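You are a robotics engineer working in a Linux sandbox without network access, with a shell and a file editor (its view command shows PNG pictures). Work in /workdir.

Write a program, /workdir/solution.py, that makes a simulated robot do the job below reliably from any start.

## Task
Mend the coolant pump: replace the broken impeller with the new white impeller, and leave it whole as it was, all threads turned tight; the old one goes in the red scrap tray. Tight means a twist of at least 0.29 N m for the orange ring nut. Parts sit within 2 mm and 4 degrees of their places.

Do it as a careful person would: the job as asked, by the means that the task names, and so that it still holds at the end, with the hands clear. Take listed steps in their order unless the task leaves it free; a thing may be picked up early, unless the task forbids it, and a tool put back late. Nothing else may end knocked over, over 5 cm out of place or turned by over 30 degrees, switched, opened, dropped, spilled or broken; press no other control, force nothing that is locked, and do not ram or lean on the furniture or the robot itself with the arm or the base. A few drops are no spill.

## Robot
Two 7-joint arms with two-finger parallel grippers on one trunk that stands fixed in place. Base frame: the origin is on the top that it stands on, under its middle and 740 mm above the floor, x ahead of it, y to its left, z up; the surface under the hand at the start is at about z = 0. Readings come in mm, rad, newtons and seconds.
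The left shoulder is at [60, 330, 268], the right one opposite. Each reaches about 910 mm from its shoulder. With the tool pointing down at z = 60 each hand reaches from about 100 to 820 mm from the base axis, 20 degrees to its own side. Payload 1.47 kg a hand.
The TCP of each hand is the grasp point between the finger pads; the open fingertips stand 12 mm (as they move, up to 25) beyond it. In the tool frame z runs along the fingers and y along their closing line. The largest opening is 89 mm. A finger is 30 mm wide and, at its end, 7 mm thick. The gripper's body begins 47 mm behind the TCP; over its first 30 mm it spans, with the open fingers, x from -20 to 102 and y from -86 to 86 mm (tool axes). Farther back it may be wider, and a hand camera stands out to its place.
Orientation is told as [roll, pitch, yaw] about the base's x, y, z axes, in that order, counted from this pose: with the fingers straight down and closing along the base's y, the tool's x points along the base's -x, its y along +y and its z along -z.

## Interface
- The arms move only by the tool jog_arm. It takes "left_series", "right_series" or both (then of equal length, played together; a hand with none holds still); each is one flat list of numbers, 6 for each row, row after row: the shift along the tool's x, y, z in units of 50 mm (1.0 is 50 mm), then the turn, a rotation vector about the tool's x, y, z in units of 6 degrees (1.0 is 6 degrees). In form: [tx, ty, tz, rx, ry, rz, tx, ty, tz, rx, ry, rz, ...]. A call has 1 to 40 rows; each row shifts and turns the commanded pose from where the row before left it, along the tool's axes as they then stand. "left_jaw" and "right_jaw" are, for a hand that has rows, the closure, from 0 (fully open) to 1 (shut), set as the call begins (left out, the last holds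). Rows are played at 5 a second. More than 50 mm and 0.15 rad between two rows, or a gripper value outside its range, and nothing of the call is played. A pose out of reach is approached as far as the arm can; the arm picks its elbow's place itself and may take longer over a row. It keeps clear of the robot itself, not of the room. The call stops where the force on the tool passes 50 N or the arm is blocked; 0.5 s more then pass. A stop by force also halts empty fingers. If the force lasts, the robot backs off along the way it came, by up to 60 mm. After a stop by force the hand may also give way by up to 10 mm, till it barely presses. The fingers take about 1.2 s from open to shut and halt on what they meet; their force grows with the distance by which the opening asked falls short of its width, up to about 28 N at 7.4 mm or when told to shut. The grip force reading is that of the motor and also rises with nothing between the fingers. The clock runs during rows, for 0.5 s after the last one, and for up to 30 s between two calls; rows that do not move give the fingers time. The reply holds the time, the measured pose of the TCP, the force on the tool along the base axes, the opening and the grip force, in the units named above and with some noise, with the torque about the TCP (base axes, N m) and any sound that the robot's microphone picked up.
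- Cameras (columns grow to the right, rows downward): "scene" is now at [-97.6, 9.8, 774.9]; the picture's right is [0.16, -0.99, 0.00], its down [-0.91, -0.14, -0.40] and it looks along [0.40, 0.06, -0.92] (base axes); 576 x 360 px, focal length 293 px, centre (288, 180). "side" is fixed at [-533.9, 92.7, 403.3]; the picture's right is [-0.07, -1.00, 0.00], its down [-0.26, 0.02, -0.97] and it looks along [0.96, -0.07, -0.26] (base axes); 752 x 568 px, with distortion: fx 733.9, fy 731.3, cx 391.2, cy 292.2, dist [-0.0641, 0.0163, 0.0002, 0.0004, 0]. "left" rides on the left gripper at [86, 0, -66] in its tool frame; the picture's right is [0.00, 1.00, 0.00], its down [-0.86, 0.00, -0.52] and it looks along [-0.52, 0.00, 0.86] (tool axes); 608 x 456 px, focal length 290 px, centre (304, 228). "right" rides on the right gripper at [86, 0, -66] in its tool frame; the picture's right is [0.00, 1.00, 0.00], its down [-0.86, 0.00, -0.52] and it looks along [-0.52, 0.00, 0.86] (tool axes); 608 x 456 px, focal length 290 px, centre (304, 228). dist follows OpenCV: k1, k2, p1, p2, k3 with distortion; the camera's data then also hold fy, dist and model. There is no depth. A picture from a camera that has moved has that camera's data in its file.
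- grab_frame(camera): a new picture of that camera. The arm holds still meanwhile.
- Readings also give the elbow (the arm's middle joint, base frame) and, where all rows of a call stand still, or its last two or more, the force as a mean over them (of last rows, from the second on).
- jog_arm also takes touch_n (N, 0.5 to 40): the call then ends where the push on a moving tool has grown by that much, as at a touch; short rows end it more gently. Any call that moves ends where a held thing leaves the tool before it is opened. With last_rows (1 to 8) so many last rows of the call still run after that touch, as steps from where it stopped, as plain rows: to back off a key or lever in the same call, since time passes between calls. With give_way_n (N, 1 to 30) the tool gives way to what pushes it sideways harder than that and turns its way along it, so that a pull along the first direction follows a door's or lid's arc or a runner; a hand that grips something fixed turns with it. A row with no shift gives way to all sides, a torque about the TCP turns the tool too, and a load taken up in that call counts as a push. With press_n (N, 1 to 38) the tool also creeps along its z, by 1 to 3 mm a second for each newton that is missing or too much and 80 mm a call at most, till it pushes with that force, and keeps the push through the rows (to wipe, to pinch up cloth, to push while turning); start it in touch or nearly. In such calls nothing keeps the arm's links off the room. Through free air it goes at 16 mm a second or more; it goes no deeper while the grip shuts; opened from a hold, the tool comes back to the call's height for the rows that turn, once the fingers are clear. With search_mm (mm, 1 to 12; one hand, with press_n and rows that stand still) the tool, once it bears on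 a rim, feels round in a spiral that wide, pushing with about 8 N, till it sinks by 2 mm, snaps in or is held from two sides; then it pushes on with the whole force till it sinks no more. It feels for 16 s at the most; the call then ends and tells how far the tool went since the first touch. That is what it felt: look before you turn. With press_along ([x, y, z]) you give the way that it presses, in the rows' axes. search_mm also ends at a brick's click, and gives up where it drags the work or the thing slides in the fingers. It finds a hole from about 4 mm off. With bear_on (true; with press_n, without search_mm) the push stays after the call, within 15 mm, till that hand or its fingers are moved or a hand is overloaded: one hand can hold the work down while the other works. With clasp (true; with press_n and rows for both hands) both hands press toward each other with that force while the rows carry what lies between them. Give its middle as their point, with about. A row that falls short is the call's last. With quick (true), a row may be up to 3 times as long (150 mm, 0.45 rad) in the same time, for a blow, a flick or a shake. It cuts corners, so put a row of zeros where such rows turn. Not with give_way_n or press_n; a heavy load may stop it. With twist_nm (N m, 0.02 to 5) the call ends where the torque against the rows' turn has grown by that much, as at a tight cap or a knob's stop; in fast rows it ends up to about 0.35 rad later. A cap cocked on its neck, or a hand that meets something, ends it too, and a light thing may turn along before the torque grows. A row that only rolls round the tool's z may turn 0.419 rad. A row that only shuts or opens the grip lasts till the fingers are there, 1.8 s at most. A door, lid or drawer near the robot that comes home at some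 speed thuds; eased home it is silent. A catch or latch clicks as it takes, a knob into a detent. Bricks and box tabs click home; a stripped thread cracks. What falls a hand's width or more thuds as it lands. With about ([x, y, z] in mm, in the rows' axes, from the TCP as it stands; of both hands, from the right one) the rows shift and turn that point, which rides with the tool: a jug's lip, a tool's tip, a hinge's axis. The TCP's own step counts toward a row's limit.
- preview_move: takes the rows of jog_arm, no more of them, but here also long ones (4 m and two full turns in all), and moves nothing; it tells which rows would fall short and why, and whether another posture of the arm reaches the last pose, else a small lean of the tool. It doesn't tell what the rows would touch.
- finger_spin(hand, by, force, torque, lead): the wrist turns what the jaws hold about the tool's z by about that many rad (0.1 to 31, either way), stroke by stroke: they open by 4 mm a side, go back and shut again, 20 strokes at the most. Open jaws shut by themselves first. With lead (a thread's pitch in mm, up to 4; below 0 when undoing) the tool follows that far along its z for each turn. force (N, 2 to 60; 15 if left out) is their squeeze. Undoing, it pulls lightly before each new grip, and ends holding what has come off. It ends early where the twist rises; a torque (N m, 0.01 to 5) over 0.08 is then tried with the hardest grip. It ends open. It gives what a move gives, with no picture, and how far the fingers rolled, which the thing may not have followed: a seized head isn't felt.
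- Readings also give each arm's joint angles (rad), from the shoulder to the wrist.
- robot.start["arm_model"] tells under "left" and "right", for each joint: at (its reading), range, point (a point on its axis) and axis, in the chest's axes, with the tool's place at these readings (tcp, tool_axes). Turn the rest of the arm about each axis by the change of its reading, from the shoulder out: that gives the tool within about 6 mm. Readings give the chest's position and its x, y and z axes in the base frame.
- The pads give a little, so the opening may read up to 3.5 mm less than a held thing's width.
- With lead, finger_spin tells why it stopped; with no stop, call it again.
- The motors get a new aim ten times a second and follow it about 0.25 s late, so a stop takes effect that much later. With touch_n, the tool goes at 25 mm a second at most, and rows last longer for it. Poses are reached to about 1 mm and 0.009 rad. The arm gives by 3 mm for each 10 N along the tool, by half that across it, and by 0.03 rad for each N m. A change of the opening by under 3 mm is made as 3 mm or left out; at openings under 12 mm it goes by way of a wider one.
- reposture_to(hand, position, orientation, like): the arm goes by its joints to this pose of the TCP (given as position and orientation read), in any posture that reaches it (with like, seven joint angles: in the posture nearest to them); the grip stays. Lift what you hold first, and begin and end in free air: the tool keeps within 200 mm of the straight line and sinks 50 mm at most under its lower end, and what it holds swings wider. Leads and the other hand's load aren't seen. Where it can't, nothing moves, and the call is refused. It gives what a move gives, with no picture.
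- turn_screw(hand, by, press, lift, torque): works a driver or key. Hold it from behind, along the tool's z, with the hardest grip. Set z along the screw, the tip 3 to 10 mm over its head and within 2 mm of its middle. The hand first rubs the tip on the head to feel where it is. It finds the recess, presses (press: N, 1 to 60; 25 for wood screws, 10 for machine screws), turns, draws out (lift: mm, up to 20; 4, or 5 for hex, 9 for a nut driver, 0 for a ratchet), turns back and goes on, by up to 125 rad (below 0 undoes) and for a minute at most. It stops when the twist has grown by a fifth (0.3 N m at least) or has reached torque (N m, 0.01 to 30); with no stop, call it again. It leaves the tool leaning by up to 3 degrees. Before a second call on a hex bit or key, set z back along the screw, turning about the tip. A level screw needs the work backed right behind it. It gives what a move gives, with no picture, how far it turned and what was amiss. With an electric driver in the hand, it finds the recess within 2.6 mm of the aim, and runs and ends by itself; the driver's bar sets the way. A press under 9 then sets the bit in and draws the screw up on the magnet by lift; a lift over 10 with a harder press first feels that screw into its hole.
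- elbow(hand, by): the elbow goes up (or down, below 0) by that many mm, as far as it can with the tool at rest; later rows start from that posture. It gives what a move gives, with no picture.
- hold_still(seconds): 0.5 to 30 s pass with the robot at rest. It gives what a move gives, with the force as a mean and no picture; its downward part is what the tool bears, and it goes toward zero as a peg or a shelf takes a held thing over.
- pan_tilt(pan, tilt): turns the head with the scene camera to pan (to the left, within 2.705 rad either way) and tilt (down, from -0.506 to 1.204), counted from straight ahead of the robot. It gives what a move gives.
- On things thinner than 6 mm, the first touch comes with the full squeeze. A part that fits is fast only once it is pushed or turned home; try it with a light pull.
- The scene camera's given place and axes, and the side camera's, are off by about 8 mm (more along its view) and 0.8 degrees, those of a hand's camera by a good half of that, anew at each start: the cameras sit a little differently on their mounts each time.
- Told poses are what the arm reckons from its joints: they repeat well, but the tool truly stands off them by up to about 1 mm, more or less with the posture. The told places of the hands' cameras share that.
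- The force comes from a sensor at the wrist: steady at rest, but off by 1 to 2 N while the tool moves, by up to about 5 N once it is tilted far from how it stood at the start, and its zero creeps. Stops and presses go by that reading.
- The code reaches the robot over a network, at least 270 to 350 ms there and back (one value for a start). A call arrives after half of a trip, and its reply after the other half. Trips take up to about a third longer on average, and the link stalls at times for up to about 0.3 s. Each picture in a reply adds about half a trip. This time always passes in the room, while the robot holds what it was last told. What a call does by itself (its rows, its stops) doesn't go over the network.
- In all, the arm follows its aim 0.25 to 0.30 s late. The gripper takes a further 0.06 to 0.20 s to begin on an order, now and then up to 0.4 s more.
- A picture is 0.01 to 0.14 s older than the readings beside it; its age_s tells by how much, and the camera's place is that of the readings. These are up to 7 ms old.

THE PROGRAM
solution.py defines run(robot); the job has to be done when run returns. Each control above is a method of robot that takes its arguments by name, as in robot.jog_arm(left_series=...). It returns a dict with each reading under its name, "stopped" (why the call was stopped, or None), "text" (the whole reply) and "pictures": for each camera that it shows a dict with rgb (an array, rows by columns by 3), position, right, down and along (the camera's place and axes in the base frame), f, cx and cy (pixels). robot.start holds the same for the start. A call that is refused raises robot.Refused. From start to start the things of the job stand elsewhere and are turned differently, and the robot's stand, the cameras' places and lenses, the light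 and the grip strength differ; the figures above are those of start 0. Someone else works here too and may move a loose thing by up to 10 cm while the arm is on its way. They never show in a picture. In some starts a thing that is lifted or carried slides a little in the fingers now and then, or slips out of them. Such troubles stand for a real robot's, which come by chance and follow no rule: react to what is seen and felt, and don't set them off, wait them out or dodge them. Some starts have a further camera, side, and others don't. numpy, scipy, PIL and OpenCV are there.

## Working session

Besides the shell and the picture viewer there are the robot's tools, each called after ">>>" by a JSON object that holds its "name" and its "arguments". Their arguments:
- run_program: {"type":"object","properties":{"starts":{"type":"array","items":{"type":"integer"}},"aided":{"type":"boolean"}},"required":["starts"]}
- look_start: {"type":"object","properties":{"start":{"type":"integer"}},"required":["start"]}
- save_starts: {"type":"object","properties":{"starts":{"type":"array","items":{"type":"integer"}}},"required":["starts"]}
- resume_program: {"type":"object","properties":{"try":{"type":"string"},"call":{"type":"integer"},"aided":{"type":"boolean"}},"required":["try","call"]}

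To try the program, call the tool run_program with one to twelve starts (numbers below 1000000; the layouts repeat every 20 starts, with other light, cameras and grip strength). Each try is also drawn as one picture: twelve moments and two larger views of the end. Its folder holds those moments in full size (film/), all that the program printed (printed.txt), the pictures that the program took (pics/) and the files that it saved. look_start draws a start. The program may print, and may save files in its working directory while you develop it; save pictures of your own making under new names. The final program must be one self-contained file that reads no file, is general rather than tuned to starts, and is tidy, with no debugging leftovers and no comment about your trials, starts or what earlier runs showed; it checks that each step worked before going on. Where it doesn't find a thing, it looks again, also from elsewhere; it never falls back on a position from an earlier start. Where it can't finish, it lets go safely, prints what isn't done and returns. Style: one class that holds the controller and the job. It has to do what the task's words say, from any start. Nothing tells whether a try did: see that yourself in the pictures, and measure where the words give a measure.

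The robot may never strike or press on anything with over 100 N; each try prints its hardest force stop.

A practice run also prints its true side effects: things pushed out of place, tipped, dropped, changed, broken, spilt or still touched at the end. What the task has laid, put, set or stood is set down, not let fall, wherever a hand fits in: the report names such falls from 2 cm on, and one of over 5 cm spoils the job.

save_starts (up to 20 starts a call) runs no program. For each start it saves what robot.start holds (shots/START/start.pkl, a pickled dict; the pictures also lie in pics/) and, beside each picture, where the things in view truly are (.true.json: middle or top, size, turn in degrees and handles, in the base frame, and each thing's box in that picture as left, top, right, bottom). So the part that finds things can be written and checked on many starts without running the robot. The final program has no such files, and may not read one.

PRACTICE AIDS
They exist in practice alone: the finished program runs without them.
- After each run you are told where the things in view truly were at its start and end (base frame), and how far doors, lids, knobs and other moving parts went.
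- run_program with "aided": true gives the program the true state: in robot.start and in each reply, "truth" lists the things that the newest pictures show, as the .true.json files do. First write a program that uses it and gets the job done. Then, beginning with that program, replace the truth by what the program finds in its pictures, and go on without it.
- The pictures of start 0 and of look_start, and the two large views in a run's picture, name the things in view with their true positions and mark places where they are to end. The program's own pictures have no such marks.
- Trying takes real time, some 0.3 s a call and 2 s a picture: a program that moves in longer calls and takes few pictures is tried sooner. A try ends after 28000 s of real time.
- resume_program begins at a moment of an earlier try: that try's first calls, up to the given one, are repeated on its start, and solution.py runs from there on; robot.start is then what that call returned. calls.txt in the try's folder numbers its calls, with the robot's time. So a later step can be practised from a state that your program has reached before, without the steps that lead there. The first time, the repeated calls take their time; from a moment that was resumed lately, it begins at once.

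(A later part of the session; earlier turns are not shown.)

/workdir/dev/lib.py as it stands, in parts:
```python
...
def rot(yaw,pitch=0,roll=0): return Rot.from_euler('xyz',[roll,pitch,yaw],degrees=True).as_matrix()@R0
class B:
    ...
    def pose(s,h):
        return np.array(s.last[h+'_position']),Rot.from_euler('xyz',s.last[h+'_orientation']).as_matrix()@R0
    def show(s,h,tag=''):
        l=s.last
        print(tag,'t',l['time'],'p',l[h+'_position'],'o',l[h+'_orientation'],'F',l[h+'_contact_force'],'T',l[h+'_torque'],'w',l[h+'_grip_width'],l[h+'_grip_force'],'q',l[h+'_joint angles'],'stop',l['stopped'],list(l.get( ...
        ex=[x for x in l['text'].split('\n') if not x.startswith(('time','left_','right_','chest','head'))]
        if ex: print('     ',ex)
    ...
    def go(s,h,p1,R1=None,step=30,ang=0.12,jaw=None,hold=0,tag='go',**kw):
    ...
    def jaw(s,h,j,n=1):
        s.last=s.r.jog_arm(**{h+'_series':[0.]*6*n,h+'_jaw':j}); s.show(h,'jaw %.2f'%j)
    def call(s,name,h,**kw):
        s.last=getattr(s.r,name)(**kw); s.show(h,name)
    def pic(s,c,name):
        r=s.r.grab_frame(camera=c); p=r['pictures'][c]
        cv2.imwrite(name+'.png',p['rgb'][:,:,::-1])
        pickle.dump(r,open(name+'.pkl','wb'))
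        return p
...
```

View /tmp/a.png

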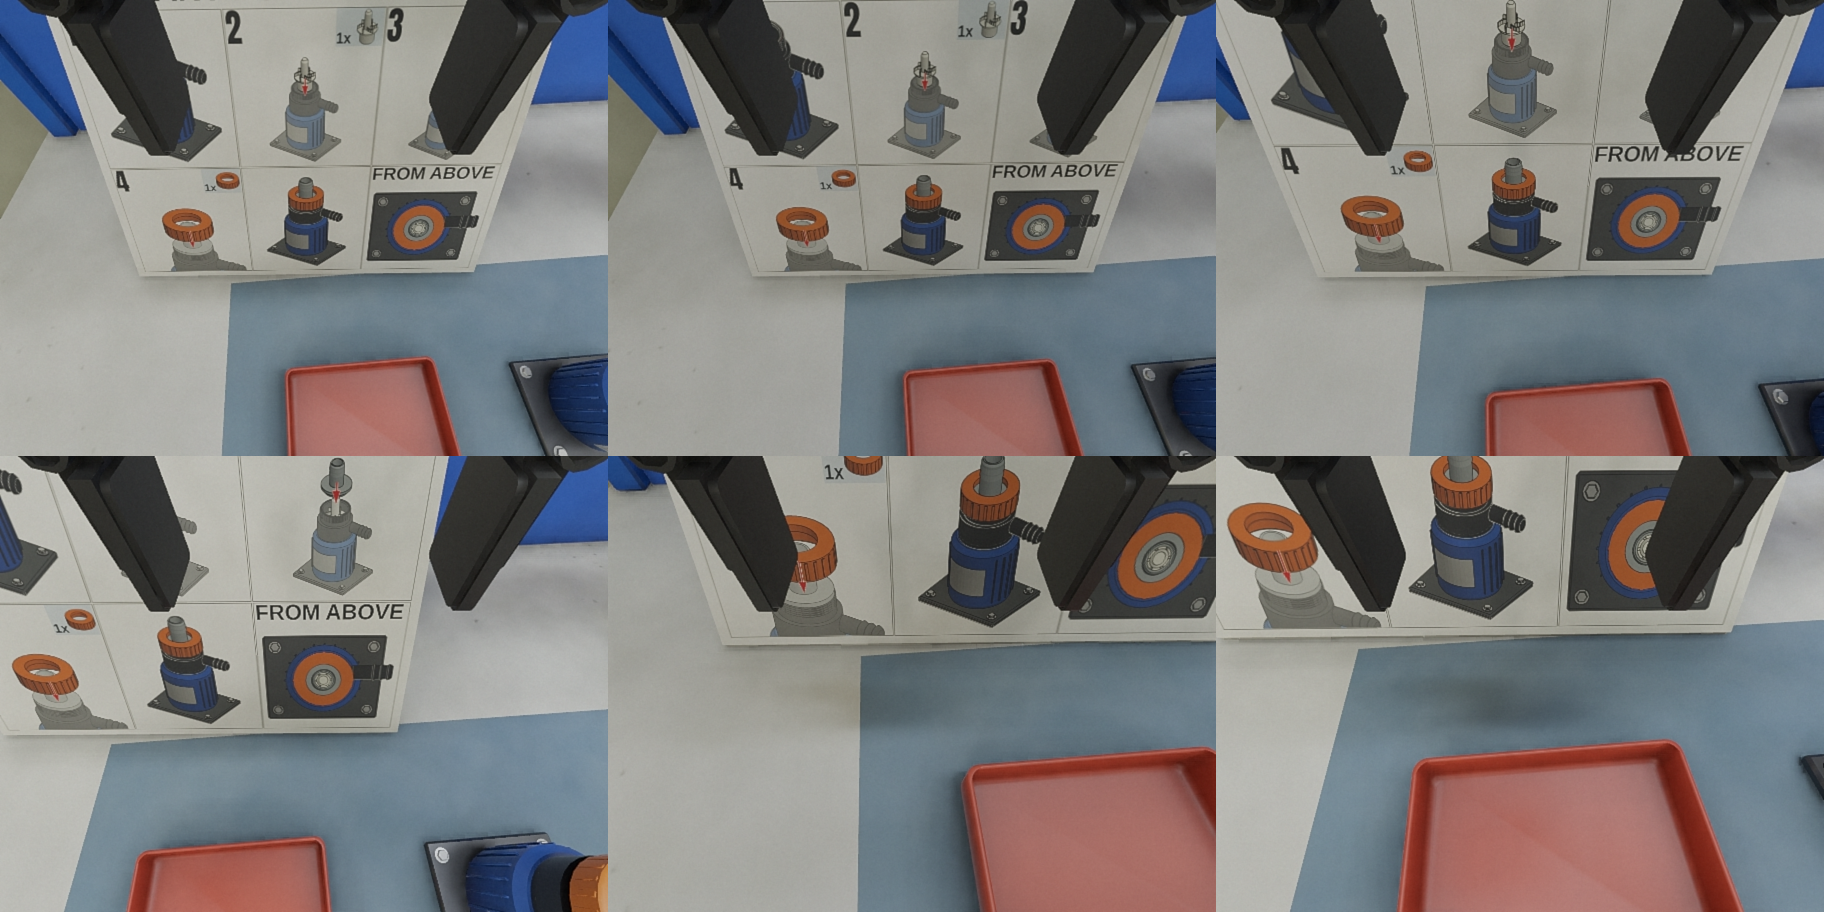

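View /tmp/b.png

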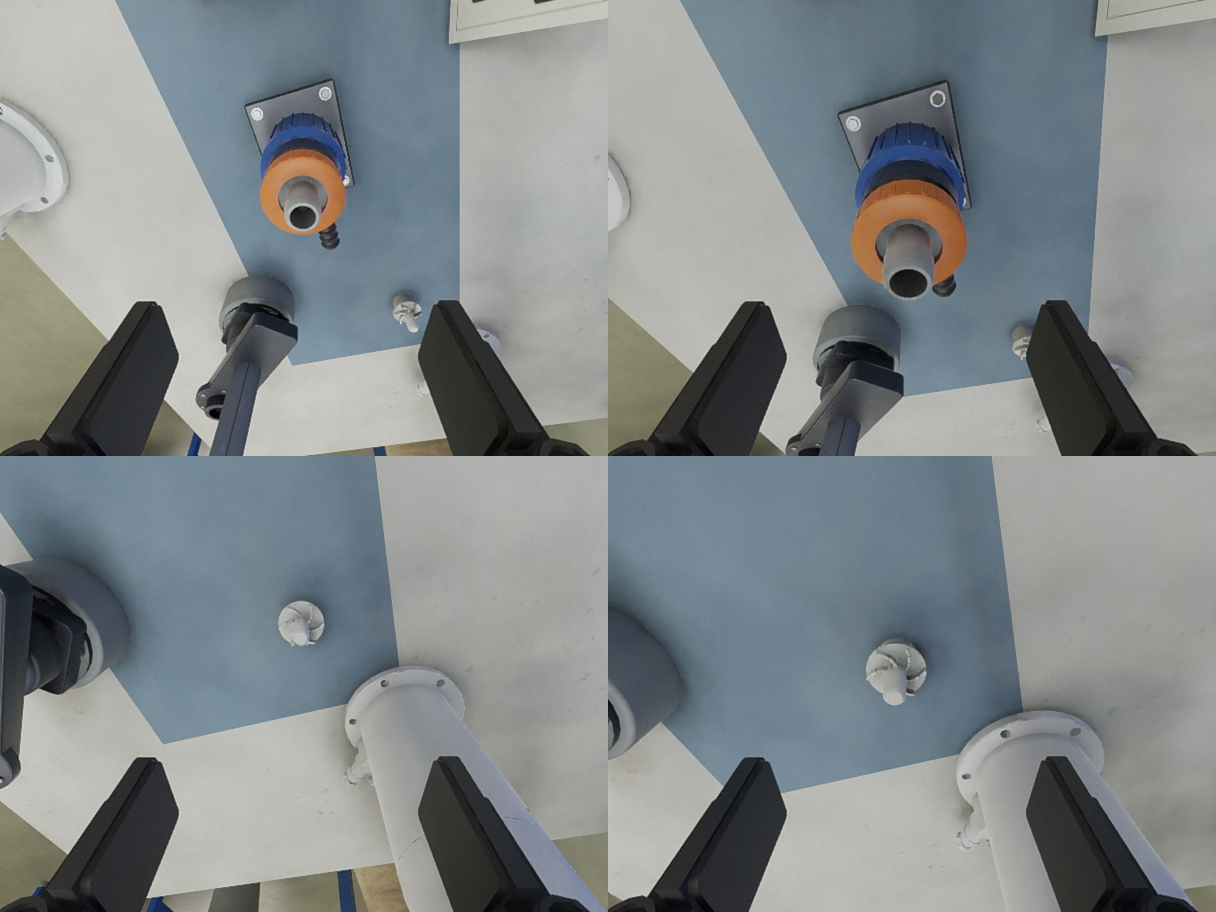

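```bash
cd /workdir; cat > dev/e2.py <<'EOF'
def run(robot):
    b=B(robot); h='left'
    def T(name,c='side'):
        r=robot.grab_frame(camera=c); cv2.imwrite(name+'.png',r['pictures'][c]['rgb'][:,:,::-1])
        print('   TRUTH',[(o['name'][:8],o['centre'],o['yaw'],o['tilt']) for o in r['truth'] if 'centre' in o and o['name'][:3] not in('lea','red')])
    b.go(h,[260,100,300],rot(90))
    b.go(h,[226,57,200],rot(135),hold=2)
    b.pic(h,'p0')
    b.go(h,[226,57,133],rot(135),step=15,hold=2)
    b.pic(h,'p1')
    b.jaw(h,0.6)
    b.pic(h,'p2');T('s0')
    for i in range(6):
        b.last=robot.jog_arm(left_series=[0,0,0,0,0,-0.5]*2); b.show(h,'turn')
    T('s1')
    for i in range(3):
        b.last=robot.jog_arm(left_series=[0,0,0,0,0,-1]*6+[0]*12); b.show(h,'turn')
        T('s2')
    b.call('finger_spin',h,hand=h,by=-6.28,lead=-2,force=20)
    T('s3')
    b.call('finger_spin',h,hand=h,by=-6.28,lead=-2,force=20)
    T('s4')
    b.pic(h,'p3')
EOF
cat dev/lib.py dev/e2.py > solution.py
```

```text
(no output)
```

>>> {"name": "run_program", "arguments": {"starts": [0], "aided": true}}

```text
start 0: the program ran to its end; ended at 97 s after 26 calls; force stops 0; side effects: none; picture: runs/003_start0/film.png
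truly, at the start (base frame, mm): white impeller middle [103.0, -179.0, 27.0], turned -156.0 degrees; grey inlet cover middle [226.0, 57.0, 135.0], turned -135.0 degrees; orange ring nut middle [226.0, 57.0, 120.0], turned -135.0 degrees; red scrap tray top [382.0, 212.0, 4.0], turned -135.0 degrees; leaflet middle [591.0, 56.0, 133.0], turned -139.0 degrees; red scrap tray middle [382.0, 212.0, 15.0], turned -135.0 degrees
truly, at the end (base frame, mm): white impeller middle [103.0, -179.0, 27.0], turned -156.0 degrees; grey inlet cover middle [226.0, 57.0, 135.0], turned -135.0 degrees; orange ring nut middle [226.0, 57.0, 125.0], turned 8.0 degrees; red scrap tray top [382.0, 212.0, 4.0], turned -135.0 degrees; red scrap tray middle [382.0, 212.0, 15.0], turned -135.0 degrees; leaflet middle [591.0, 56.0, 133.0], turned -139.0 degrees
1, -0.45, 0.627, 2.69, 0.346, 0.857, 0.496] stop None []
      ["left joints allow a turn about the tool's z of: [3.84, -3.142]"]
turn t 19.7 p [225.9, 56.3, 133.8] o [0.0, -0.002, 2.986] F [-1.3, 0.9, 2.7] T [-0.01, 0.0, -0.04] w 58.1 28.5 q [0.391, -0.457, 0.644, 2.69, 0.358, 0.86, 0.59] stop None []
      ["left joints allow a turn about the tool's z of: [4.014, -2.967]"]
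   TRUTH [('white im', [103.0, -179.0, 27.0], -156.0, 0), ('grey inl', [226.0, 57.0, 135.0], -135.0, 0), ('orange r', [226.0, 57.0, 120.0], -99.0, 0)]
turn t 22.6 p [225.9, 56.5, 134.0] o [0.0, 0.003, -2.669] F [-2.6, 3.5, 5.2] T [-0.09, -0.15, 0.01] w 58.1 27.6 q [0.278, -0.501, 0.759, 2.684, 0.436, 0.885, 1.157] stop None []
      ["left joints allow a turn about the tool's z of: [5.411, -2.443]"]
   TRUTH [('white im', [103.0, -179.0, 27.0], -156.0, 0), ('grey inl', [226.0, 57.0, 135.0], -135.0, 0), ('orange r', [226.0, 57.0, 120.0], -63.0, 0)]
turn t 25.5 p [225.9, 56.7, 134.0] o [-0.006, 0.002, -2.04] F [-4.8, 2.5, 6.4] T [-0.08, -0.13, 0.02] w 58.1 27.3 q [0.159, -0.555, 0.869, 2.672, 0.529, 0.927, 1.71] stop None []
      ["left joints allow a turn about the tool's z of: [5.236, -1.745]"]
   TRUTH [('white im', [103.0, -179.0, 27.0], -156.0, 0), ('grey inl', [226.0, 57.0, 135.0], -135.0, 0), ('orange r', [226.0, 57.0, 121.0], -27.0, 0)]
turn t 28.4 p [225.7, 56.8, 133.4] o [0.0, 0.005, -1.41] F [-6.1, 1.5, 5.9] T [0.06, -0.25, -0.02] w 58.1 28.4 q [0.033, -0.646, 0.988, 2.662, 0.644, 0.986, 2.25] stop None []
      ["left joints allow a turn about the tool's z of: [6.283, -1.047]"]
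   TRUTH [('white im', [103.0, -179.0, 27.0], -156.0, 0), ('grey inl', [226.0, 57.0, 135.0], -135.0, 0), ('orange r', [226.0, 57.0, 121.0], 9.0, 0)]
finger_spin t 62.0 p [226.0, 56.1, 134.9] o [-0.011, 0.005, -1.403] F [-0.1, 0.1, -0.1] T [-0.02, -0.02, 0.01] w 72.1 0.1 q [0.087, -0.595, 0.932, 2.66, 0.588, 0.963, 2.297] stop None []
      ['fingers rolled: -6.283', 'strokes: 3']
   TRUTH [('white im', [103.0, -179.0, 27.0], -156.0, 0), ('grey inl', [226.0, 57.0, 135.0], -135.0, 0), ('orange r', [226.0, 57.0, 123.0], 8.0, 0)]
finger_spin t 95.6 p [225.0, 54.7, 136.6] o [-0.007, 0.0, -1.409] F [-0.2, 0.1, -0.1] T [-0.01, -0.03, 0.01] w 72.1 0.2 q [0.134, -0.576, 0.892, 2.663, 0.557, 0.948, 2.321] stop None []
      ['fingers rolled: -6.283', 'strokes: 3']
   TRUTH [('white im', [103.0, -179.0, 27.0], -156.0, 0), ('grey inl', [226.0, 57.0, 135.0], -135.0, 0), ('orange r', [226.0, 57.0, 125.0], 8.0, 0)]
```

```bash
cd /workdir/runs/003_start0; grep -v "joints allow" printed.txt | head -16 | cut -c1-230; python3 -c "
import cv2,numpy as np
L=[cv2.imread(f'{i}.png') for i in ('p0','p1','p2','p3')]
S=[cv2.resize(cv2.imread(f'{i}.png')[230:458,230:534],(608,456)) for i in ('s0','s4')]
cv2.imwrite('/tmp/b.png',np.vstack([np.hstack(L[:3]),np.hstack(L[3:]+S)]))
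"
```

```text
go t 3.5 p [260.1, 99.8, 300.2] o [0.0, -0.005, 1.571] F [0.1, 0.0, -0.2] T [0.0, 0.02, 0.01] w 88.9 0.1 q [0.623, -0.607, 0.178, 2.368, 0.099, 1.379, -0.82] stop None []
go t 6.2 p [225.9, 56.9, 200.1] o [0.007, 0.001, 2.354] F [0.1, -0.1, -0.1] T [0.02, 0.01, 0.0] w 88.9 0.0 q [0.51, -0.553, 0.468, 2.58, 0.279, 1.08, -0.005] stop None []
go t 8.9 p [226.4, 56.9, 133.0] o [0.0, 0.002, 2.363] F [0.0, 0.0, -0.1] T [0.0, 0.0, 0.01] w 88.9 0.0 q [0.501, -0.428, 0.534, 2.698, 0.288, 0.838, 0.021] stop None []
jaw 0.60 t 11.2 p [225.8, 56.3, 133.5] o [0.002, 0.002, 2.361] F [-2.4, -1.2, 1.0] T [-0.01, 0.0, -0.01] w 58.1 27.6 q [0.503, -0.429, 0.534, 2.697, 0.29, 0.84, 0.021] stop None []
   TRUTH [('white im', [103.0, -179.0, 27.0], -156.0, 0), ('grey inl', [226.0, 57.0, 135.0], -135.0, 0), ('orange r', [226.0, 57.0, 120.0], -135.0, 0)]
turn t 13.4 p [225.8, 56.3, 133.5] o [0.0, 0.002, 2.463] F [-4.3, 1.4, 3.6] T [-0.11, 0.04, -0.03] w 58.1 27.6 q [0.485, -0.433, 0.552, 2.697, 0.3, 0.841, 0.113] stop None []
turn t 14.6 p [225.8, 56.3, 133.6] o [0.0, 0.002, 2.564] F [-4.4, 0.5, 3.4] T [0.01, 0.02, -0.04] w 58.1 27.9 q [0.468, -0.436, 0.569, 2.695, 0.311, 0.845, 0.206] stop None []
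turn t 16.0 p [225.9, 56.3, 133.6] o [0.0, 0.0, 2.672] F [-3.7, 1.0, 2.8] T [-0.08, 0.03, -0.04] w 58.1 28.1 q [0.449, -0.442, 0.588, 2.693, 0.321, 0.848, 0.304] stop None []
turn t 17.2 p [225.9, 56.3, 133.7] o [0.0, 0.0, 2.773] F [-4.6, 0.5, 3.2] T [-0.02, -0.01, -0.04] w 58.1 28.3 q [0.429, -0.447, 0.607, 2.691, 0.333, 0.852, 0.396] stop None []
turn t 18.5 p [225.9, 56.3, 133.8] o [0.0, 0.0, 2.882] F [-4.1, 0.5, 3.2] T [0.02, -0.01, -0.04] w 58.1 27.3 q [0.41, -0.45, 0.627, 2.69, 0.346, 0.857, 0.496] stop None []
turn t 19.7 p [225.9, 56.3, 133.8] o [0.0, -0.002, 2.986] F [-1.3, 0.9, 2.7] T [-0.01, 0.0, -0.04] w 58.1 28.5 q [0.391, -0.457, 0.644, 2.69, 0.358, 0.86, 0.59] stop None []
   TRUTH [('white im', [103.0, -179.0, 27.0], -156.0, 0), ('grey inl', [226.0, 57.0, 135.0], -135.0, 0), ('orange r', [226.0, 57.0, 120.0], -99.0, 0)]
turn t 22.6 p [225.9, 56.5, 134.0] o [0.0, 0.003, -2.669] F [-2.6, 3.5, 5.2] T [-0.09, -0.15, 0.01] w 58.1 27.6 q [0.278, -0.501, 0.759, 2.684, 0.436, 0.885, 1.157] stop None []
   TRUTH [('white im', [103.0, -179.0, 27.0], -156.0, 0), ('grey inl', [226.0, 57.0, 135.0], -135.0, 0), ('orange r', [226.0, 57.0, 120.0], -63.0, 0)]
turn t 25.5 p [225.9, 56.7, 134.0] o [-0.006, 0.002, -2.04] F [-4.8, 2.5, 6.4] T [-0.08, -0.13, 0.02] w 58.1 27.3 q [0.159, -0.555, 0.869, 2.672, 0.529, 0.927, 1.71] stop None []
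   TRUTH [('white im', [103.0, -179.0, 27.0], -156.0, 0), ('grey inl', [226.0, 57.0, 135.0], -135.0, 0), ('orange r', [226.0, 57.0, 121.0], -27.0, 0)]
```

View /tmp/b.png

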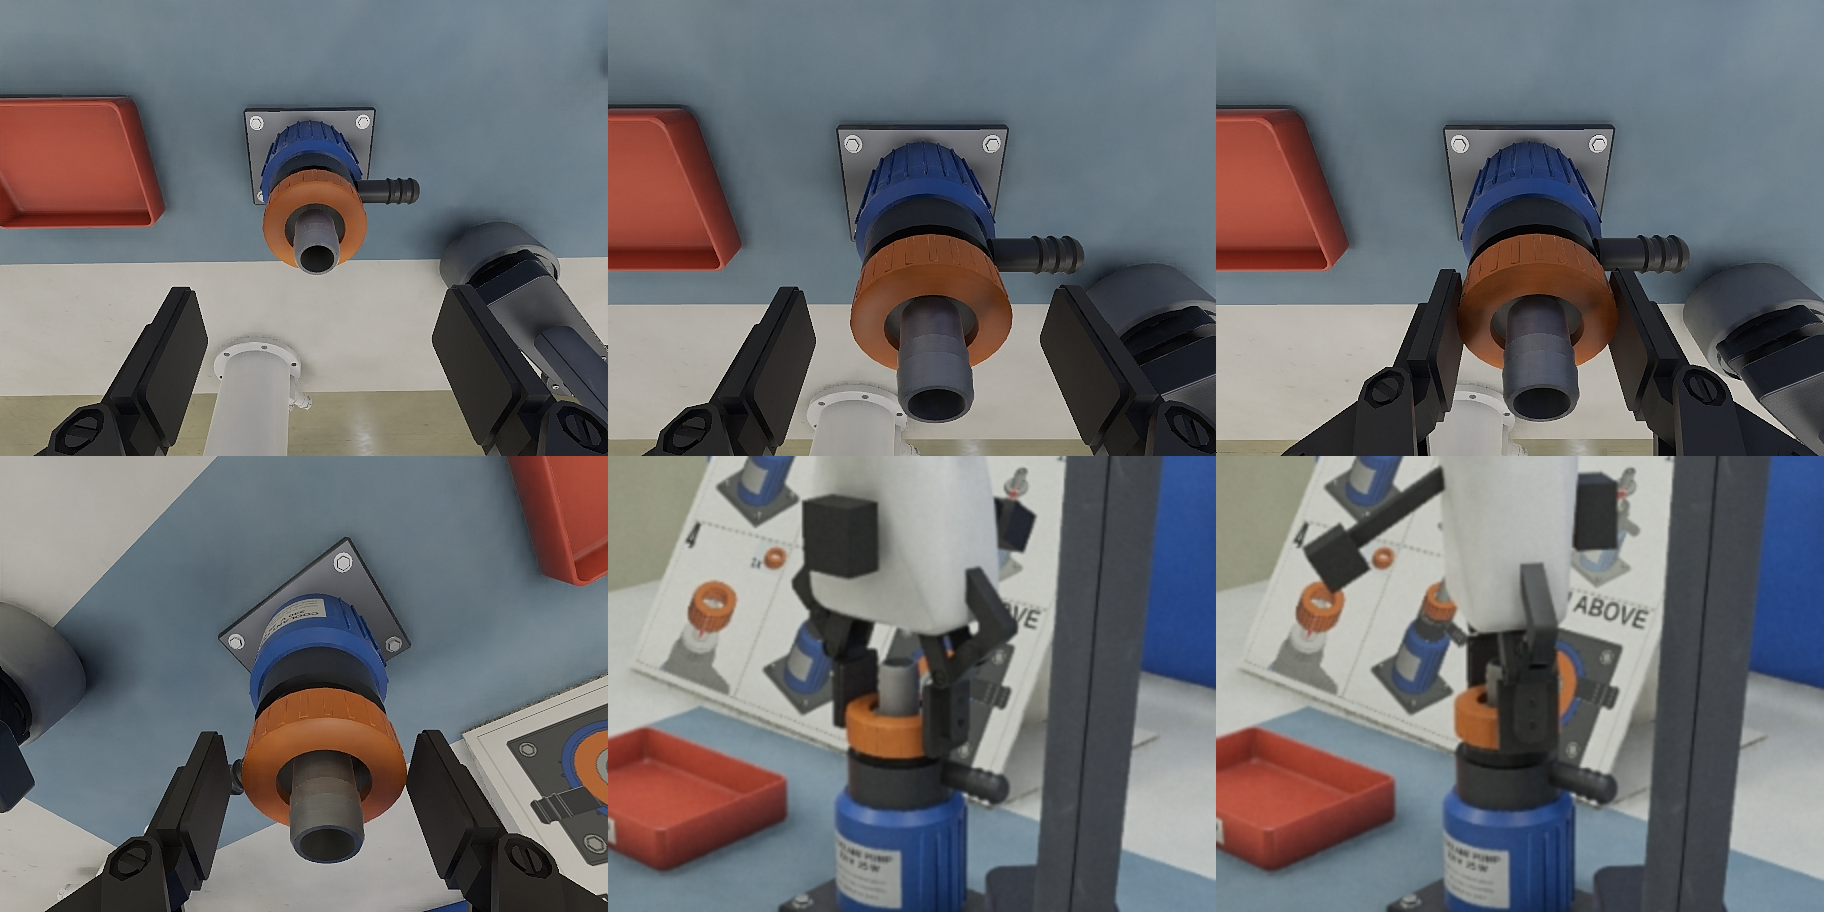

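```bash
cd /workdir; cat >> dev/lib.py <<'EOF'
    def T(s,name,c='side'):
        r=s.r.grab_frame(camera=c); cv2.imwrite(name+'.png',r['pictures'][c]['rgb'][:,:,::-1]); pickle.dump(r,open(name+'.pkl','wb'))
        print('   TRUTH',[(o['name'][:8],o['centre'],o['yaw'],o['tilt']) for o in r['truth'] if 'centre' in o and o['name'][:3] not in('lea','red')])
EOF
sed -i "s/if not x.startswith(('time','left_','right_','chest','head'))/if not x.startswith(('time','left_','right_','chest','head','left joints','right joints'))/" dev/lib.py
cat > dev/e3.py <<'EOF'
def run(robot):
    b=B(robot); h='left'
    for i in range(6):
        b.call('finger_spin',h,hand=h,by=-2.0,lead=-2,force=20)
        b.T('s%d'%i,h)
        if b.last[h+'_grip_width']<65: break
    p,R=b.pose(h)
    b.go(h,p+[0,0,50],step=5,touch_n=8)
    b.T('up',h);b.T('ups')
    b.go(h,[170,110,200],rot(225),ang=0.1)
    b.go(h,[170,160,200],rot(135),ang=0.1)
    b.go(h,[170,160,40],rot(135),hold=3)
    b.T('n0',h)
    b.go(h,[170,160,10],rot(135),step=2,touch_n=3)
    b.jaw(h,0.15)
    b.go(h,[170,160,90],rot(135),hold=2)
    b.T('n1',h)
    b.go(h,[170,160,200],rot(135),hold=2)
    b.go(h,[226,57,200],rot(135),hold=2)
    b.T('c0',h);b.T('c0s')
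    b.go(h,[226,57,150],rot(135),hold=2,jaw=0.5)
    b.T('c1',h)
    b.jaw(h,1.0)
    b.T('c2',h)
    b.go(h,[226,57,200],rot(135),step=3,touch_n=10)
    b.T('c3',h);b.T('c3s')
EOF
cat dev/lib.py dev/e3.py > solution.py
```

```text
(no output)
```

>>> {"name": "resume_program", "arguments": {"try": "runs/003_start0", "call": 26, "aided": true}}

```text
start 0: the program ran to its end; ended at 177 s after 26 calls; force stops 0; side effects: cp cover is still touched; picture: runs/004_start0/film.png
truly, at the start (base frame, mm): white impeller middle [103.0, -179.0, 27.0], turned -156.0 degrees; grey inlet cover middle [226.0, 57.0, 135.0], turned -135.0 degrees; orange ring nut middle [226.0, 57.0, 120.0], turned -135.0 degrees; red scrap tray top [382.0, 212.0, 4.0], turned -135.0 degrees; leaflet middle [591.0, 56.0, 133.0], turned -139.0 degrees; red scrap tray middle [382.0, 212.0, 15.0], turned -135.0 degrees
truly, at the end (base frame, mm): white impeller middle [103.0, -179.0, 27.0], turned -156.0 degrees; grey inlet cover middle [226.0, 57.0, 184.0], turned -135.0 degrees; orange ring nut middle [171.0, 160.0, 9.0], turned 46.0 degrees; broken impeller middle [226.0, 57.0, 111.0], turned -135.0 degrees; red scrap tray top [382.0, 212.0, 4.0], turned -135.0 degrees; red scrap tray middle [382.0, 212.0, 15.0], turned -135.0 degrees; leaflet middle [591.0, 56.0, 133.0], turned -139.0 degrees
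 tool changed by as much as was asked; the commanded pose now lies on the row's line, as far along as the tool got"]
jaw 0.15 t 160.2 p [170.7, 160.4, 36.6] o [0.0, 0.005, 2.365] F [0.3, 2.2, 0.9] T [-0.2, -0.04, 0.19] w 75.2 0.1 q [1.812, -1.016, -1.262, 3.086, -1.234, 1.03, 0.974] stop None []
go t 161.9 p [169.7, 159.9, 89.1] o [0.0, -0.007, 2.347] F [-0.2, 0.1, 0.2] T [-0.01, -0.04, 0.02] w 75.2 0.2 q [1.778, -1.204, -0.997, 3.044, -0.963, 1.264, 0.895] stop None []
   TRUTH [('white im', [103.0, -179.0, 27.0], -156.0, 0), ('grey inl', [226.0, 56.0, 135.0], -135.0, 0), ('orange r', [171.0, 160.0, 9.0], 46.0, 0)]
go t 164.4 p [169.3, 159.9, 199.9] o [0.0, 0.002, 2.357] F [0.0, 0.1, 0.0] T [-0.01, 0.01, 0.01] w 75.2 0.1 q [1.871, -1.311, -0.644, 2.822, -0.62, 1.569, 0.897] stop None []
go t 166.4 p [226.6, 57.1, 200.1] o [0.0, 0.002, 2.357] F [-0.2, 0.3, 0.0] T [-0.05, -0.02, 0.01] w 75.2 0.0 q [2.152, -0.899, -0.942, 2.532, -0.714, 1.321, 0.867] stop None []
   TRUTH [('white im', [103.0, -179.0, 27.0], -156.0, 0), ('grey inl', [226.0, 56.0, 135.0], -135.0, 0), ('orange r', [171.0, 160.0, 9.0], 46.0, 0)]
   TRUTH [('white im', [103.0, -179.0, 27.0], -156.0, 0), ('grey inl', [226.0, 56.0, 135.0], -135.0, 0), ('orange r', [171.0, 160.0, 9.0], 46.0, 0)]
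go t 169.0 p [226.2, 56.9, 150.2] o [0.0, 0.0, 2.357] F [-0.1, -0.3, 0.2] T [0.04, -0.01, 0.02] w 44.1 0.1 q [2.168, -0.855, -1.066, 2.618, -0.799, 1.175, 0.887] stop None []
   TRUTH [('white im', [103.0, -179.0, 27.0], -156.0, 0), ('grey inl', [226.0, 56.0, 135.0], -135.0, 0), ('orange r', [171.0, 160.0, 9.0], 46.0, 0)]
jaw 1.00 t 171.1 p [226.1, 56.8, 150.3] o [0.002, 0.0, 2.357] F [-0.4, -0.1, 0.4] T [0.0, 0.01, 0.01] w 22.8 28.1 q [2.168, -0.857, -1.066, 2.618, -0.799, 1.175, 0.887] stop None []
   TRUTH [('white im', [103.0, -179.0, 27.0], -156.0, 0), ('grey inl', [227.0, 57.0, 135.0], -135.0, 0), ('orange r', [171.0, 160.0, 9.0], 46.0, 0)]
go t 175.8 p [225.7, 56.7, 199.7] o [0.002, 0.002, 2.357] F [0.1, 0.1, -0.3] T [-0.02, 0.01, 0.01] w 22.8 28.0 q [2.145, -0.892, -0.937, 2.534, -0.705, 1.312, 0.864] stop None []
   TRUTH [('white im', [103.0, -179.0, 27.0], -156.0, 0), ('grey inl', [226.0, 57.0, 184.0], -135.0, 0), ('orange r', [171.0, 160.0, 9.0], 46.0, 0), ('broken i', [226.0, 57.0, 111.0], -135.0, 0)]
   TRUTH [('white im', [103.0, -179.0, 27.0], -156.0, 0), ('grey inl', [226.0, 57.0, 184.0], -135.0, 0), ('orange r', [171.0, 160.0, 9.0], 46.0, 0), ('broken i', [226.0, 57.0, 111.0], -135.0, 0)]
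```

```bash
cd /workdir/runs/004_start0; head -c 4200 printed.txt; cat > /workdir/dev/mont.py <<'EOF'
import cv2,numpy as np,sys
def mont(files,cols=3,out='/tmp/b.png',size=(608,456)):
    L=[]
    for f in files:
        crop=None
        if ':' in f: f,c=f.split(':'); crop=[int(x) for x in c.split(',')]
        im=cv2.imread(f if f.endswith('.png') else f+'.png')
        if crop: im=im[crop[1]:crop[3],crop[0]:crop[2]]
        im=cv2.resize(im,size,interpolation=cv2.INTER_CUBIC)
        L.append(cv2.putText(im,f[-22:],(4,16),0,0.55,(0,255,255),1))
    while len(L)%cols: L.append(np.zeros_like(L[0]))
    cv2.imwrite(out,np.vstack([np.hstack(L[i:i+cols]) for i in range(0,len(L),cols)]))
if __name__=='__main__': mont(sys.argv[2:],int(sys.argv[1]))
EOF
python3 /workdir/dev/mont.py 3 up n0 n1 c0 c2 c3 ups:230,200,534,428 c0s:230,200,534,428 c3s:230,200,534,428
```

```text
finger_spin t 124.3 p [225.9, 56.6, 137.7] o [-0.011, -0.007, -1.529] F [-0.2, -0.1, -0.1] T [0.02, -0.03, 0.01] w 71.8 0.1 q [0.166, -0.564, 0.852, 2.67, 0.539, 0.941, 2.206] stop None []
      ['fingers rolled: -2.007', 'strokes: 3']
   TRUTH [('white im', [103.0, -179.0, 27.0], -156.0, 0), ('grey inl', [226.0, 57.0, 135.0], -135.0, 0), ('orange r', [226.0, 57.0, 125.0], 122.0, 0)]
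finger_spin t 140.3 p [225.5, 56.9, 143.7] o [-0.011, -0.002, -0.658] F [-0.4, 0.0, -0.2] T [0.0, -0.06, 0.02] w 58.1 27.1 q [0.017, -0.698, 0.977, 2.651, 0.677, 1.038, 2.965] stop it has come off its thread and is still held []
      ['fingers rolled: -1.937', 'strokes: 2', 'stopped: it has come off its thread and is still held']
   TRUTH [('white im', [103.0, -179.0, 27.0], -156.0, 0), ('grey inl', [226.0, 57.0, 135.0], -135.0, 0), ('orange r', [226.0, 57.0, 131.0], -127.0, 0)]
go t 143.6 p [225.3, 57.0, 193.7] o [-0.01, -0.002, -0.656] F [0.1, -0.2, -0.3] T [0.02, 0.02, 0.01] w 58.1 26.9 q [-0.01, -0.81, 0.894, 2.56, 0.651, 1.239, 2.941] stop None []
   TRUTH [('white im', [103.0, -179.0, 27.0], -156.0, 0), ('grey inl', [226.0, 57.0, 135.0], -135.0, 0), ('orange r', [226.0, 57.0, 181.0], -127.0, 0)]
   TRUTH [('white im', [103.0, -179.0, 27.0], -156.0, 0), ('grey inl', [226.0, 57.0, 135.0], -135.0, 0), ('orange r', [226.0, 57.0, 181.0], -127.0, 0)]
go t 149.0 p [169.9, 109.8, 200.2] o [0.0, 0.0, -2.354] F [-0.1, -0.1, -0.3] T [0.02, -0.01, 0.02] w 58.1 26.9 q [0.539, -0.913, 0.49, 2.759, 0.401, 1.26, 1.513] stop None []
go t 153.0 p [170.4, 160.0, 199.2] o [0.002, -0.002, 2.351] F [-0.2, 0.0, -0.2] T [0.0, -0.03, 0.02] w 58.1 27.1 q [0.929, -1.028, 0.054, 2.873, 0.051, 1.299, 0.152] stop None []
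go t 156.6 p [170.2, 160.7, 40.7] o [0.0, 0.005, 2.361] F [-0.5, 0.4, -0.4] T [-0.03, -0.04, 0.02] w 58.1 26.8 q [1.801, -1.04, -1.237, 3.086, -1.211, 1.058, 0.963] stop None []
   TRUTH [('white im', [103.0, -179.0, 27.0], -156.0, 0), ('grey inl', [226.0, 56.0, 135.0], -135.0, 0), ('orange r', [170.0, 161.0, 28.0], 46.0, 1)]
go t 158.8 p [170.4, 160.8, 34.2] o [0.0, 0.019, 2.361] F [1.2, 3.3, -3.8] T [-0.08, 0.1, 0.2] w 58.1 26.9 q [1.799, -1.016, -1.272, 3.096, -1.264, 1.018, 0.979] stop stopped in row 4 (left hand): the force on the tool changed by as much as was asked; the commanded pose now lies on the row's line, as far along as the tool got []
      ["stopped in row 4 (left hand): the force on the tool changed by as much as was asked; the commanded pose now lies on the row's line, as far along as the tool got"]
jaw 0.15 t 160.2 p [170.7, 160.4, 36.6] o [0.0, 0.005, 2.365] F [0.3, 2.2, 0.9] T [-0.2, -0.04, 0.19] w 75.2 0.1 q [1.812, -1.016, -1.262, 3.086, -1.234, 1.03, 0.974] stop None []
go t 161.9 p [169.7, 159.9, 89.1] o [0.0, -0.007, 2.347] F [-0.2, 0.1, 0.2] T [-0.01, -0.04, 0.02] w 75.2 0.2 q [1.778, -1.204, -0.997, 3.044, -0.963, 1.264, 0.895] stop None []
   TRUTH [('white im', [103.0, -179.0, 27.0], -156.0, 0), ('grey inl', [226.0, 56.0, 135.0], -135.0, 0), ('orange r', [171.0, 160.0, 9.0], 46.0, 0)]
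go t 164.4 p [169.3, 159.9, 199.9] o [0.0, 0.002, 2.357] F [0.0, 0.1, 0.0] T [-0.01, 0.01, 0.01] w 75.2 0.1 q [1.871, -1.311, -0.644, 2.822, -0.62, 1.569, 0.897] stop None []
go t 166.4 p [226.6, 57.1, 200.1] o [0.0, 0.002, 2.357] F [-0.2, 0.3, 0.0] T [-0.05, -0.02, 0.01] w 75.2 0.0 q [2.152, -0.899, -0.942, 2.532, -0.714, 1.321, 0.867] stop None []
   TRUTH [('white im', [103.0, -179.0, 27.0], -156.0, 0), ('grey inl', [226.0, 56.0, 135.0], -135.0, 0), ('orange r', [171.0, 160.0, 9.0], 46.0, 0)]
   TRUTH [('white im', [103.0, -179.0, 27.0], -156.0, 0), ('grey inl', [226.0, 56.0, 135.0], -135.0, 0), ('orange r', [171.0, 160.0, 9.0], 46.0, 0)]
go t 169.0 p [226.2, 56.9, 150.2] o [0.0, 0.0, 2.357] F [-0.1, -0.3, 0.2] T [0.04, -0.01, 0.02] w 44.1 0.1 q [2.168, -0.855, -1.066, 2.618, -0.799, 1.175, 0.887] stop None []
   TRUTH [('white im', [103.0, -179.0, 27.0], -156.0, 0), ('grey inl', [226.0, 56.0, 135.0], -135.0, 0), ('orange r', [171.0, 160.0, 9.0], 46.0, 0)]
jaw 1.00 t 171.1 p [226.1, 56.8, 150.3] o [0.002, 0.0, 2.357] F [-0.4, -0.1, 0.4] T [0.0, 0.01, 0.01] w 22.8 28.1 q [2.168, -0.857, -1.066, 2.618, -0.799, 1.175, 0.887] stop None []
```

View /tmp/b.png

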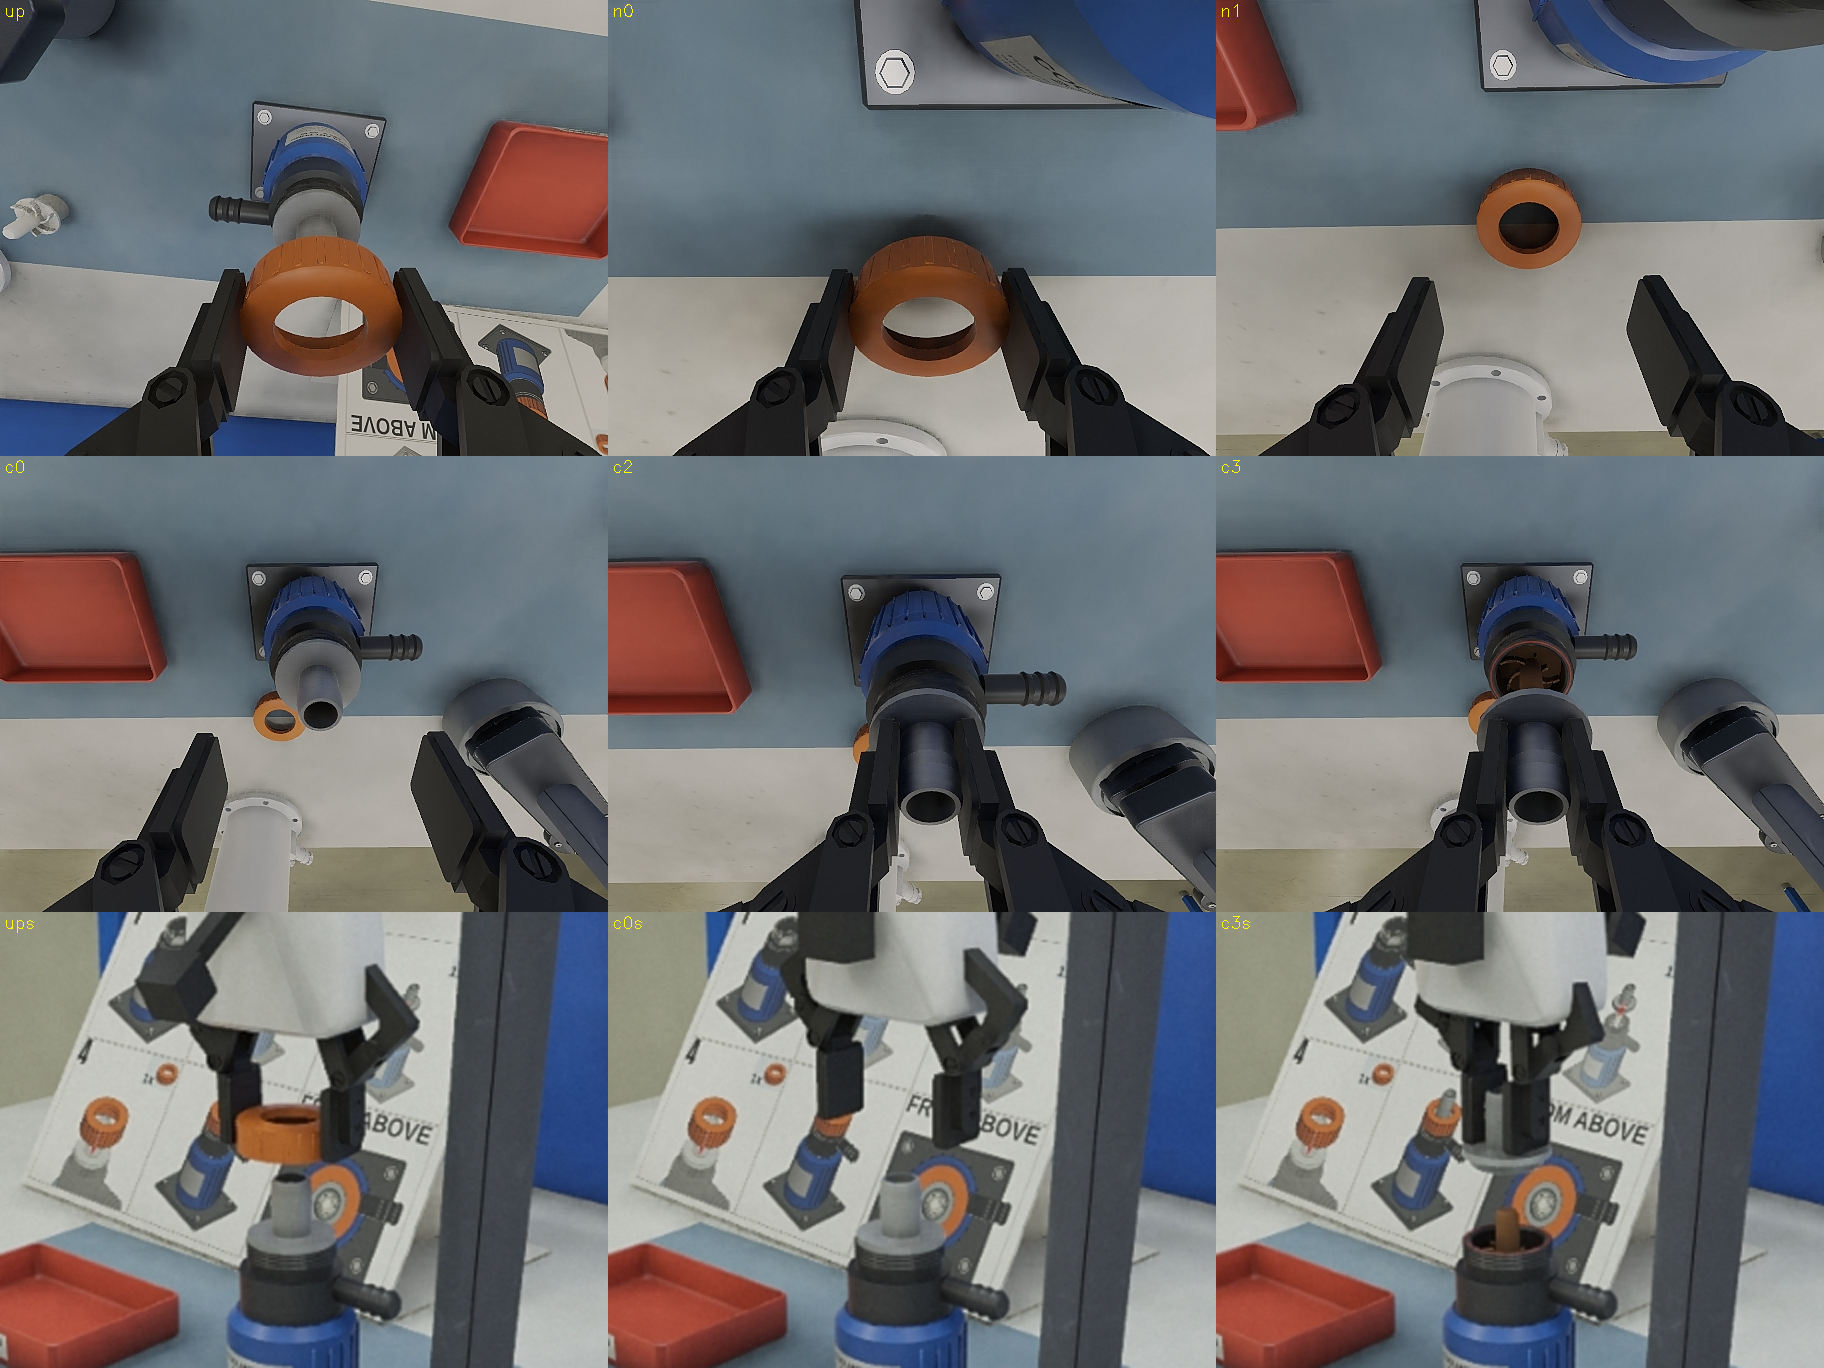

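```bash
cd /workdir; tail -3 runs/004_start0/calls.txt; cat > dev/e4.py <<'EOF'
def run(robot):
    b=B(robot); h='left'; Y=rot(135)
    b.go(h,[310,-20,200],Y)
    b.go(h,[310,-20,50],Y,hold=2)
    b.T('c4',h)
    b.go(h,[310,-20,25],Y,step=2,touch_n=3)
    b.jaw(h,0.5)
    b.go(h,[310,-20,90],Y,hold=2)
    b.T('c5',h)
    b.go(h,[310,-20,200],Y)
    b.go(h,[226,57,180],Y,hold=2)
    b.T('i0',h)
    b.go(h,[226,57,147],Y,hold=2,jaw=0.65,touch_n=5)
    b.T('i1',h)
    b.jaw(h,1.0)
    b.T('i2',h)
    for i in range(4):
        b.go(h,[226,57,149+2*i],Y,hold=3)
    b.go(h,[226,57,210],Y,step=5,touch_n=15)
    b.T('i3',h);b.T('i3s')
    b.go(h,[382,212,210],Y)
    b.go(h,[382,212,80],Y,hold=2)
    b.T('i4',h)
    b.go(h,[382,212,55],Y,step=2,touch_n=3)
    b.jaw(h,0.5)
    b.go(h,[382,212,120],Y,hold=2)
    b.T('i5',h)
    b.go(h,[382,212,200],Y)
    b.go(h,[226,57,170],Y,hold=2,jaw=0)
    b.T('h0',h)
    b.go(h,[180,103,140],Y,hold=2,jaw=0)
    b.T('h1',h)
    b.go(h,[180,103,220],Y)
    b.go(h,[103,-179,150],rot(180),hold=2)
    b.T('w0',h)
    b.go(h,[103,-179,63],rot(180),hold=2,jaw=0.5,step=15)
    b.T('w1',h)
    b.jaw(h,1.0)
    b.go(h,[103,-179,210],rot(180),hold=2)
    b.T('w2',h); b.T('w2s')
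    b.go(h,[226,57,210],Y,hold=2)
    b.T('w3',h)
EOF
cat dev/lib.py dev/e4.py > solution.py
```

```text
50 175.8 s jog_arm
51 176.1 s grab_frame
52 176.6 s grab_frame
```

>>> {"name": "resume_program", "arguments": {"try": "runs/004_start0", "call": 52, "aided": true}}

```text
start 0: the program ran to its end; ended at 240 s after 44 calls; force stops 0; side effects: none; picture: runs/005_start0/film.png
truly, at the start (base frame, mm): white impeller middle [103.0, -179.0, 27.0], turned -156.0 degrees; grey inlet cover middle [226.0, 57.0, 135.0], turned -135.0 degrees; orange ring nut middle [226.0, 57.0, 120.0], turned -135.0 degrees; red scrap tray top [382.0, 212.0, 4.0], turned -135.0 degrees; leaflet middle [591.0, 56.0, 133.0], turned -139.0 degrees; red scrap tray middle [382.0, 212.0, 15.0], turned -135.0 degrees
truly, at the end (base frame, mm): white impeller middle [103.0, -179.0, 27.0], turned -156.0 degrees; grey inlet cover middle [311.0, -20.0, 21.0], turned -141.0 degrees; orange ring nut middle [171.0, 160.0, 9.0], turned 46.0 degrees; broken impeller middle [382.0, 211.0, 31.0], turned -135.0 degrees; red scrap tray top [382.0, 212.0, 4.0], turned -135.0 degrees; leaflet middle [591.0, 56.0, 133.0], turned -139.0 degrees; red scrap tray middle [382.0, 212.0, 15.0], turned -135.0 degrees
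t 227.5 p [180.6, 102.9, 220.6] o [0.004, 0.0, 2.357] F [-0.2, 0.1, 0.1] T [-0.01, -0.04, 0.02] w 88.9 0.1 q [2.044, -1.086, -0.726, 2.651, -0.63, 1.468, 0.939] stop None []
go t 230.3 p [111.7, -144.5, 156.7] o [-0.007, 0.004, 3.045] F [-0.2, 0.2, 0.2] T [-0.03, -0.03, 0.01] w 88.9 0.0 q [2.529, 0.246, -1.115, 2.112, 0.265, 0.942, 1.171] stop None []
      ['left hand out of reach, approached as far as the arm can: row 10 (row 10: the arm would meet the other arm; short by 9.0 mm and 0.017 rad)']
   TRUTH [('white im', [103.0, -179.0, 27.0], -156.0, 0), ('grey inl', [311.0, -20.0, 21.0], -141.0, 0), ('orange r', [171.0, 160.0, 9.0], 46.0, 0), ('broken i', [382.0, 211.0, 31.0], -135.0, 0)]
go t 232.6 p [111.6, -144.7, 155.2] o [-0.005, 0.003, 3.044] F [0.1, 0.1, 0.0] T [-0.02, 0.02, 0.02] w 44.8 0.1 q [2.527, 0.246, -1.112, 2.117, 0.269, 0.935, 1.168] stop None []
      ['left hand out of reach, approached as far as the arm can: row 1 (row 1: the arm would meet the other arm; short by 12.0 mm and 0.017 rad)']
   TRUTH [('white im', [103.0, -179.0, 27.0], -156.0, 0), ('grey inl', [311.0, -20.0, 21.0], -141.0, 0), ('orange r', [171.0, 160.0, 9.0], 46.0, 0), ('broken i', [382.0, 211.0, 31.0], -135.0, 0)]
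jaw 1.00 t 234.9 p [111.7, -144.7, 155.1] o [-0.005, 0.003, 3.044] F [0.1, 0.5, 0.0] T [-0.07, 0.02, 0.02] w 0.0 22.6 q [2.525, 0.246, -1.112, 2.117, 0.269, 0.935, 1.168] stop None []
go t 236.0 p [111.7, -144.7, 155.1] o [-0.005, 0.003, 3.044] F [0.2, 0.3, 0.2] T [-0.04, 0.03, 0.01] w 0.0 22.5 q [2.525, 0.246, -1.112, 2.117, 0.269, 0.935, 1.168] stop None []
      ['left hand out of reach, approached as far as the arm can: row 1 (row 1: the arm would meet the other arm; short by 22.0 mm and 0.035 rad)']
   TRUTH [('white im', [103.0, -179.0, 27.0], -156.0, 0), ('grey inl', [311.0, -20.0, 21.0], -141.0, 0), ('orange r', [171.0, 160.0, 9.0], 46.0, 0), ('broken i', [382.0, 211.0, 31.0], -135.0, 0)]
   TRUTH [('white im', [103.0, -179.0, 27.0], -156.0, 0), ('grey inl', [311.0, -20.0, 21.0], -141.0, 0), ('orange r', [171.0, 160.0, 9.0], 46.0, 0), ('broken i', [382.0, 211.0, 31.0], -135.0, 0)]
go t 239.7 p [225.3, 56.8, 209.3] o [0.004, -0.003, 2.363] F [-0.1, 0.1, -0.2] T [-0.01, -0.01, 0.01] w 0.0 22.6 q [2.105, -0.859, -0.897, 2.519, -0.653, 1.311, 0.833] stop None []
   TRUTH [('white im', [103.0, -179.0, 27.0], -156.0, 0), ('grey inl', [311.0, -20.0, 21.0], -141.0, 0), ('orange r', [171.0, 160.0, 9.0], 46.0, 0), ('broken i', [382.0, 211.0, 31.0], -135.0, 0)]
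```

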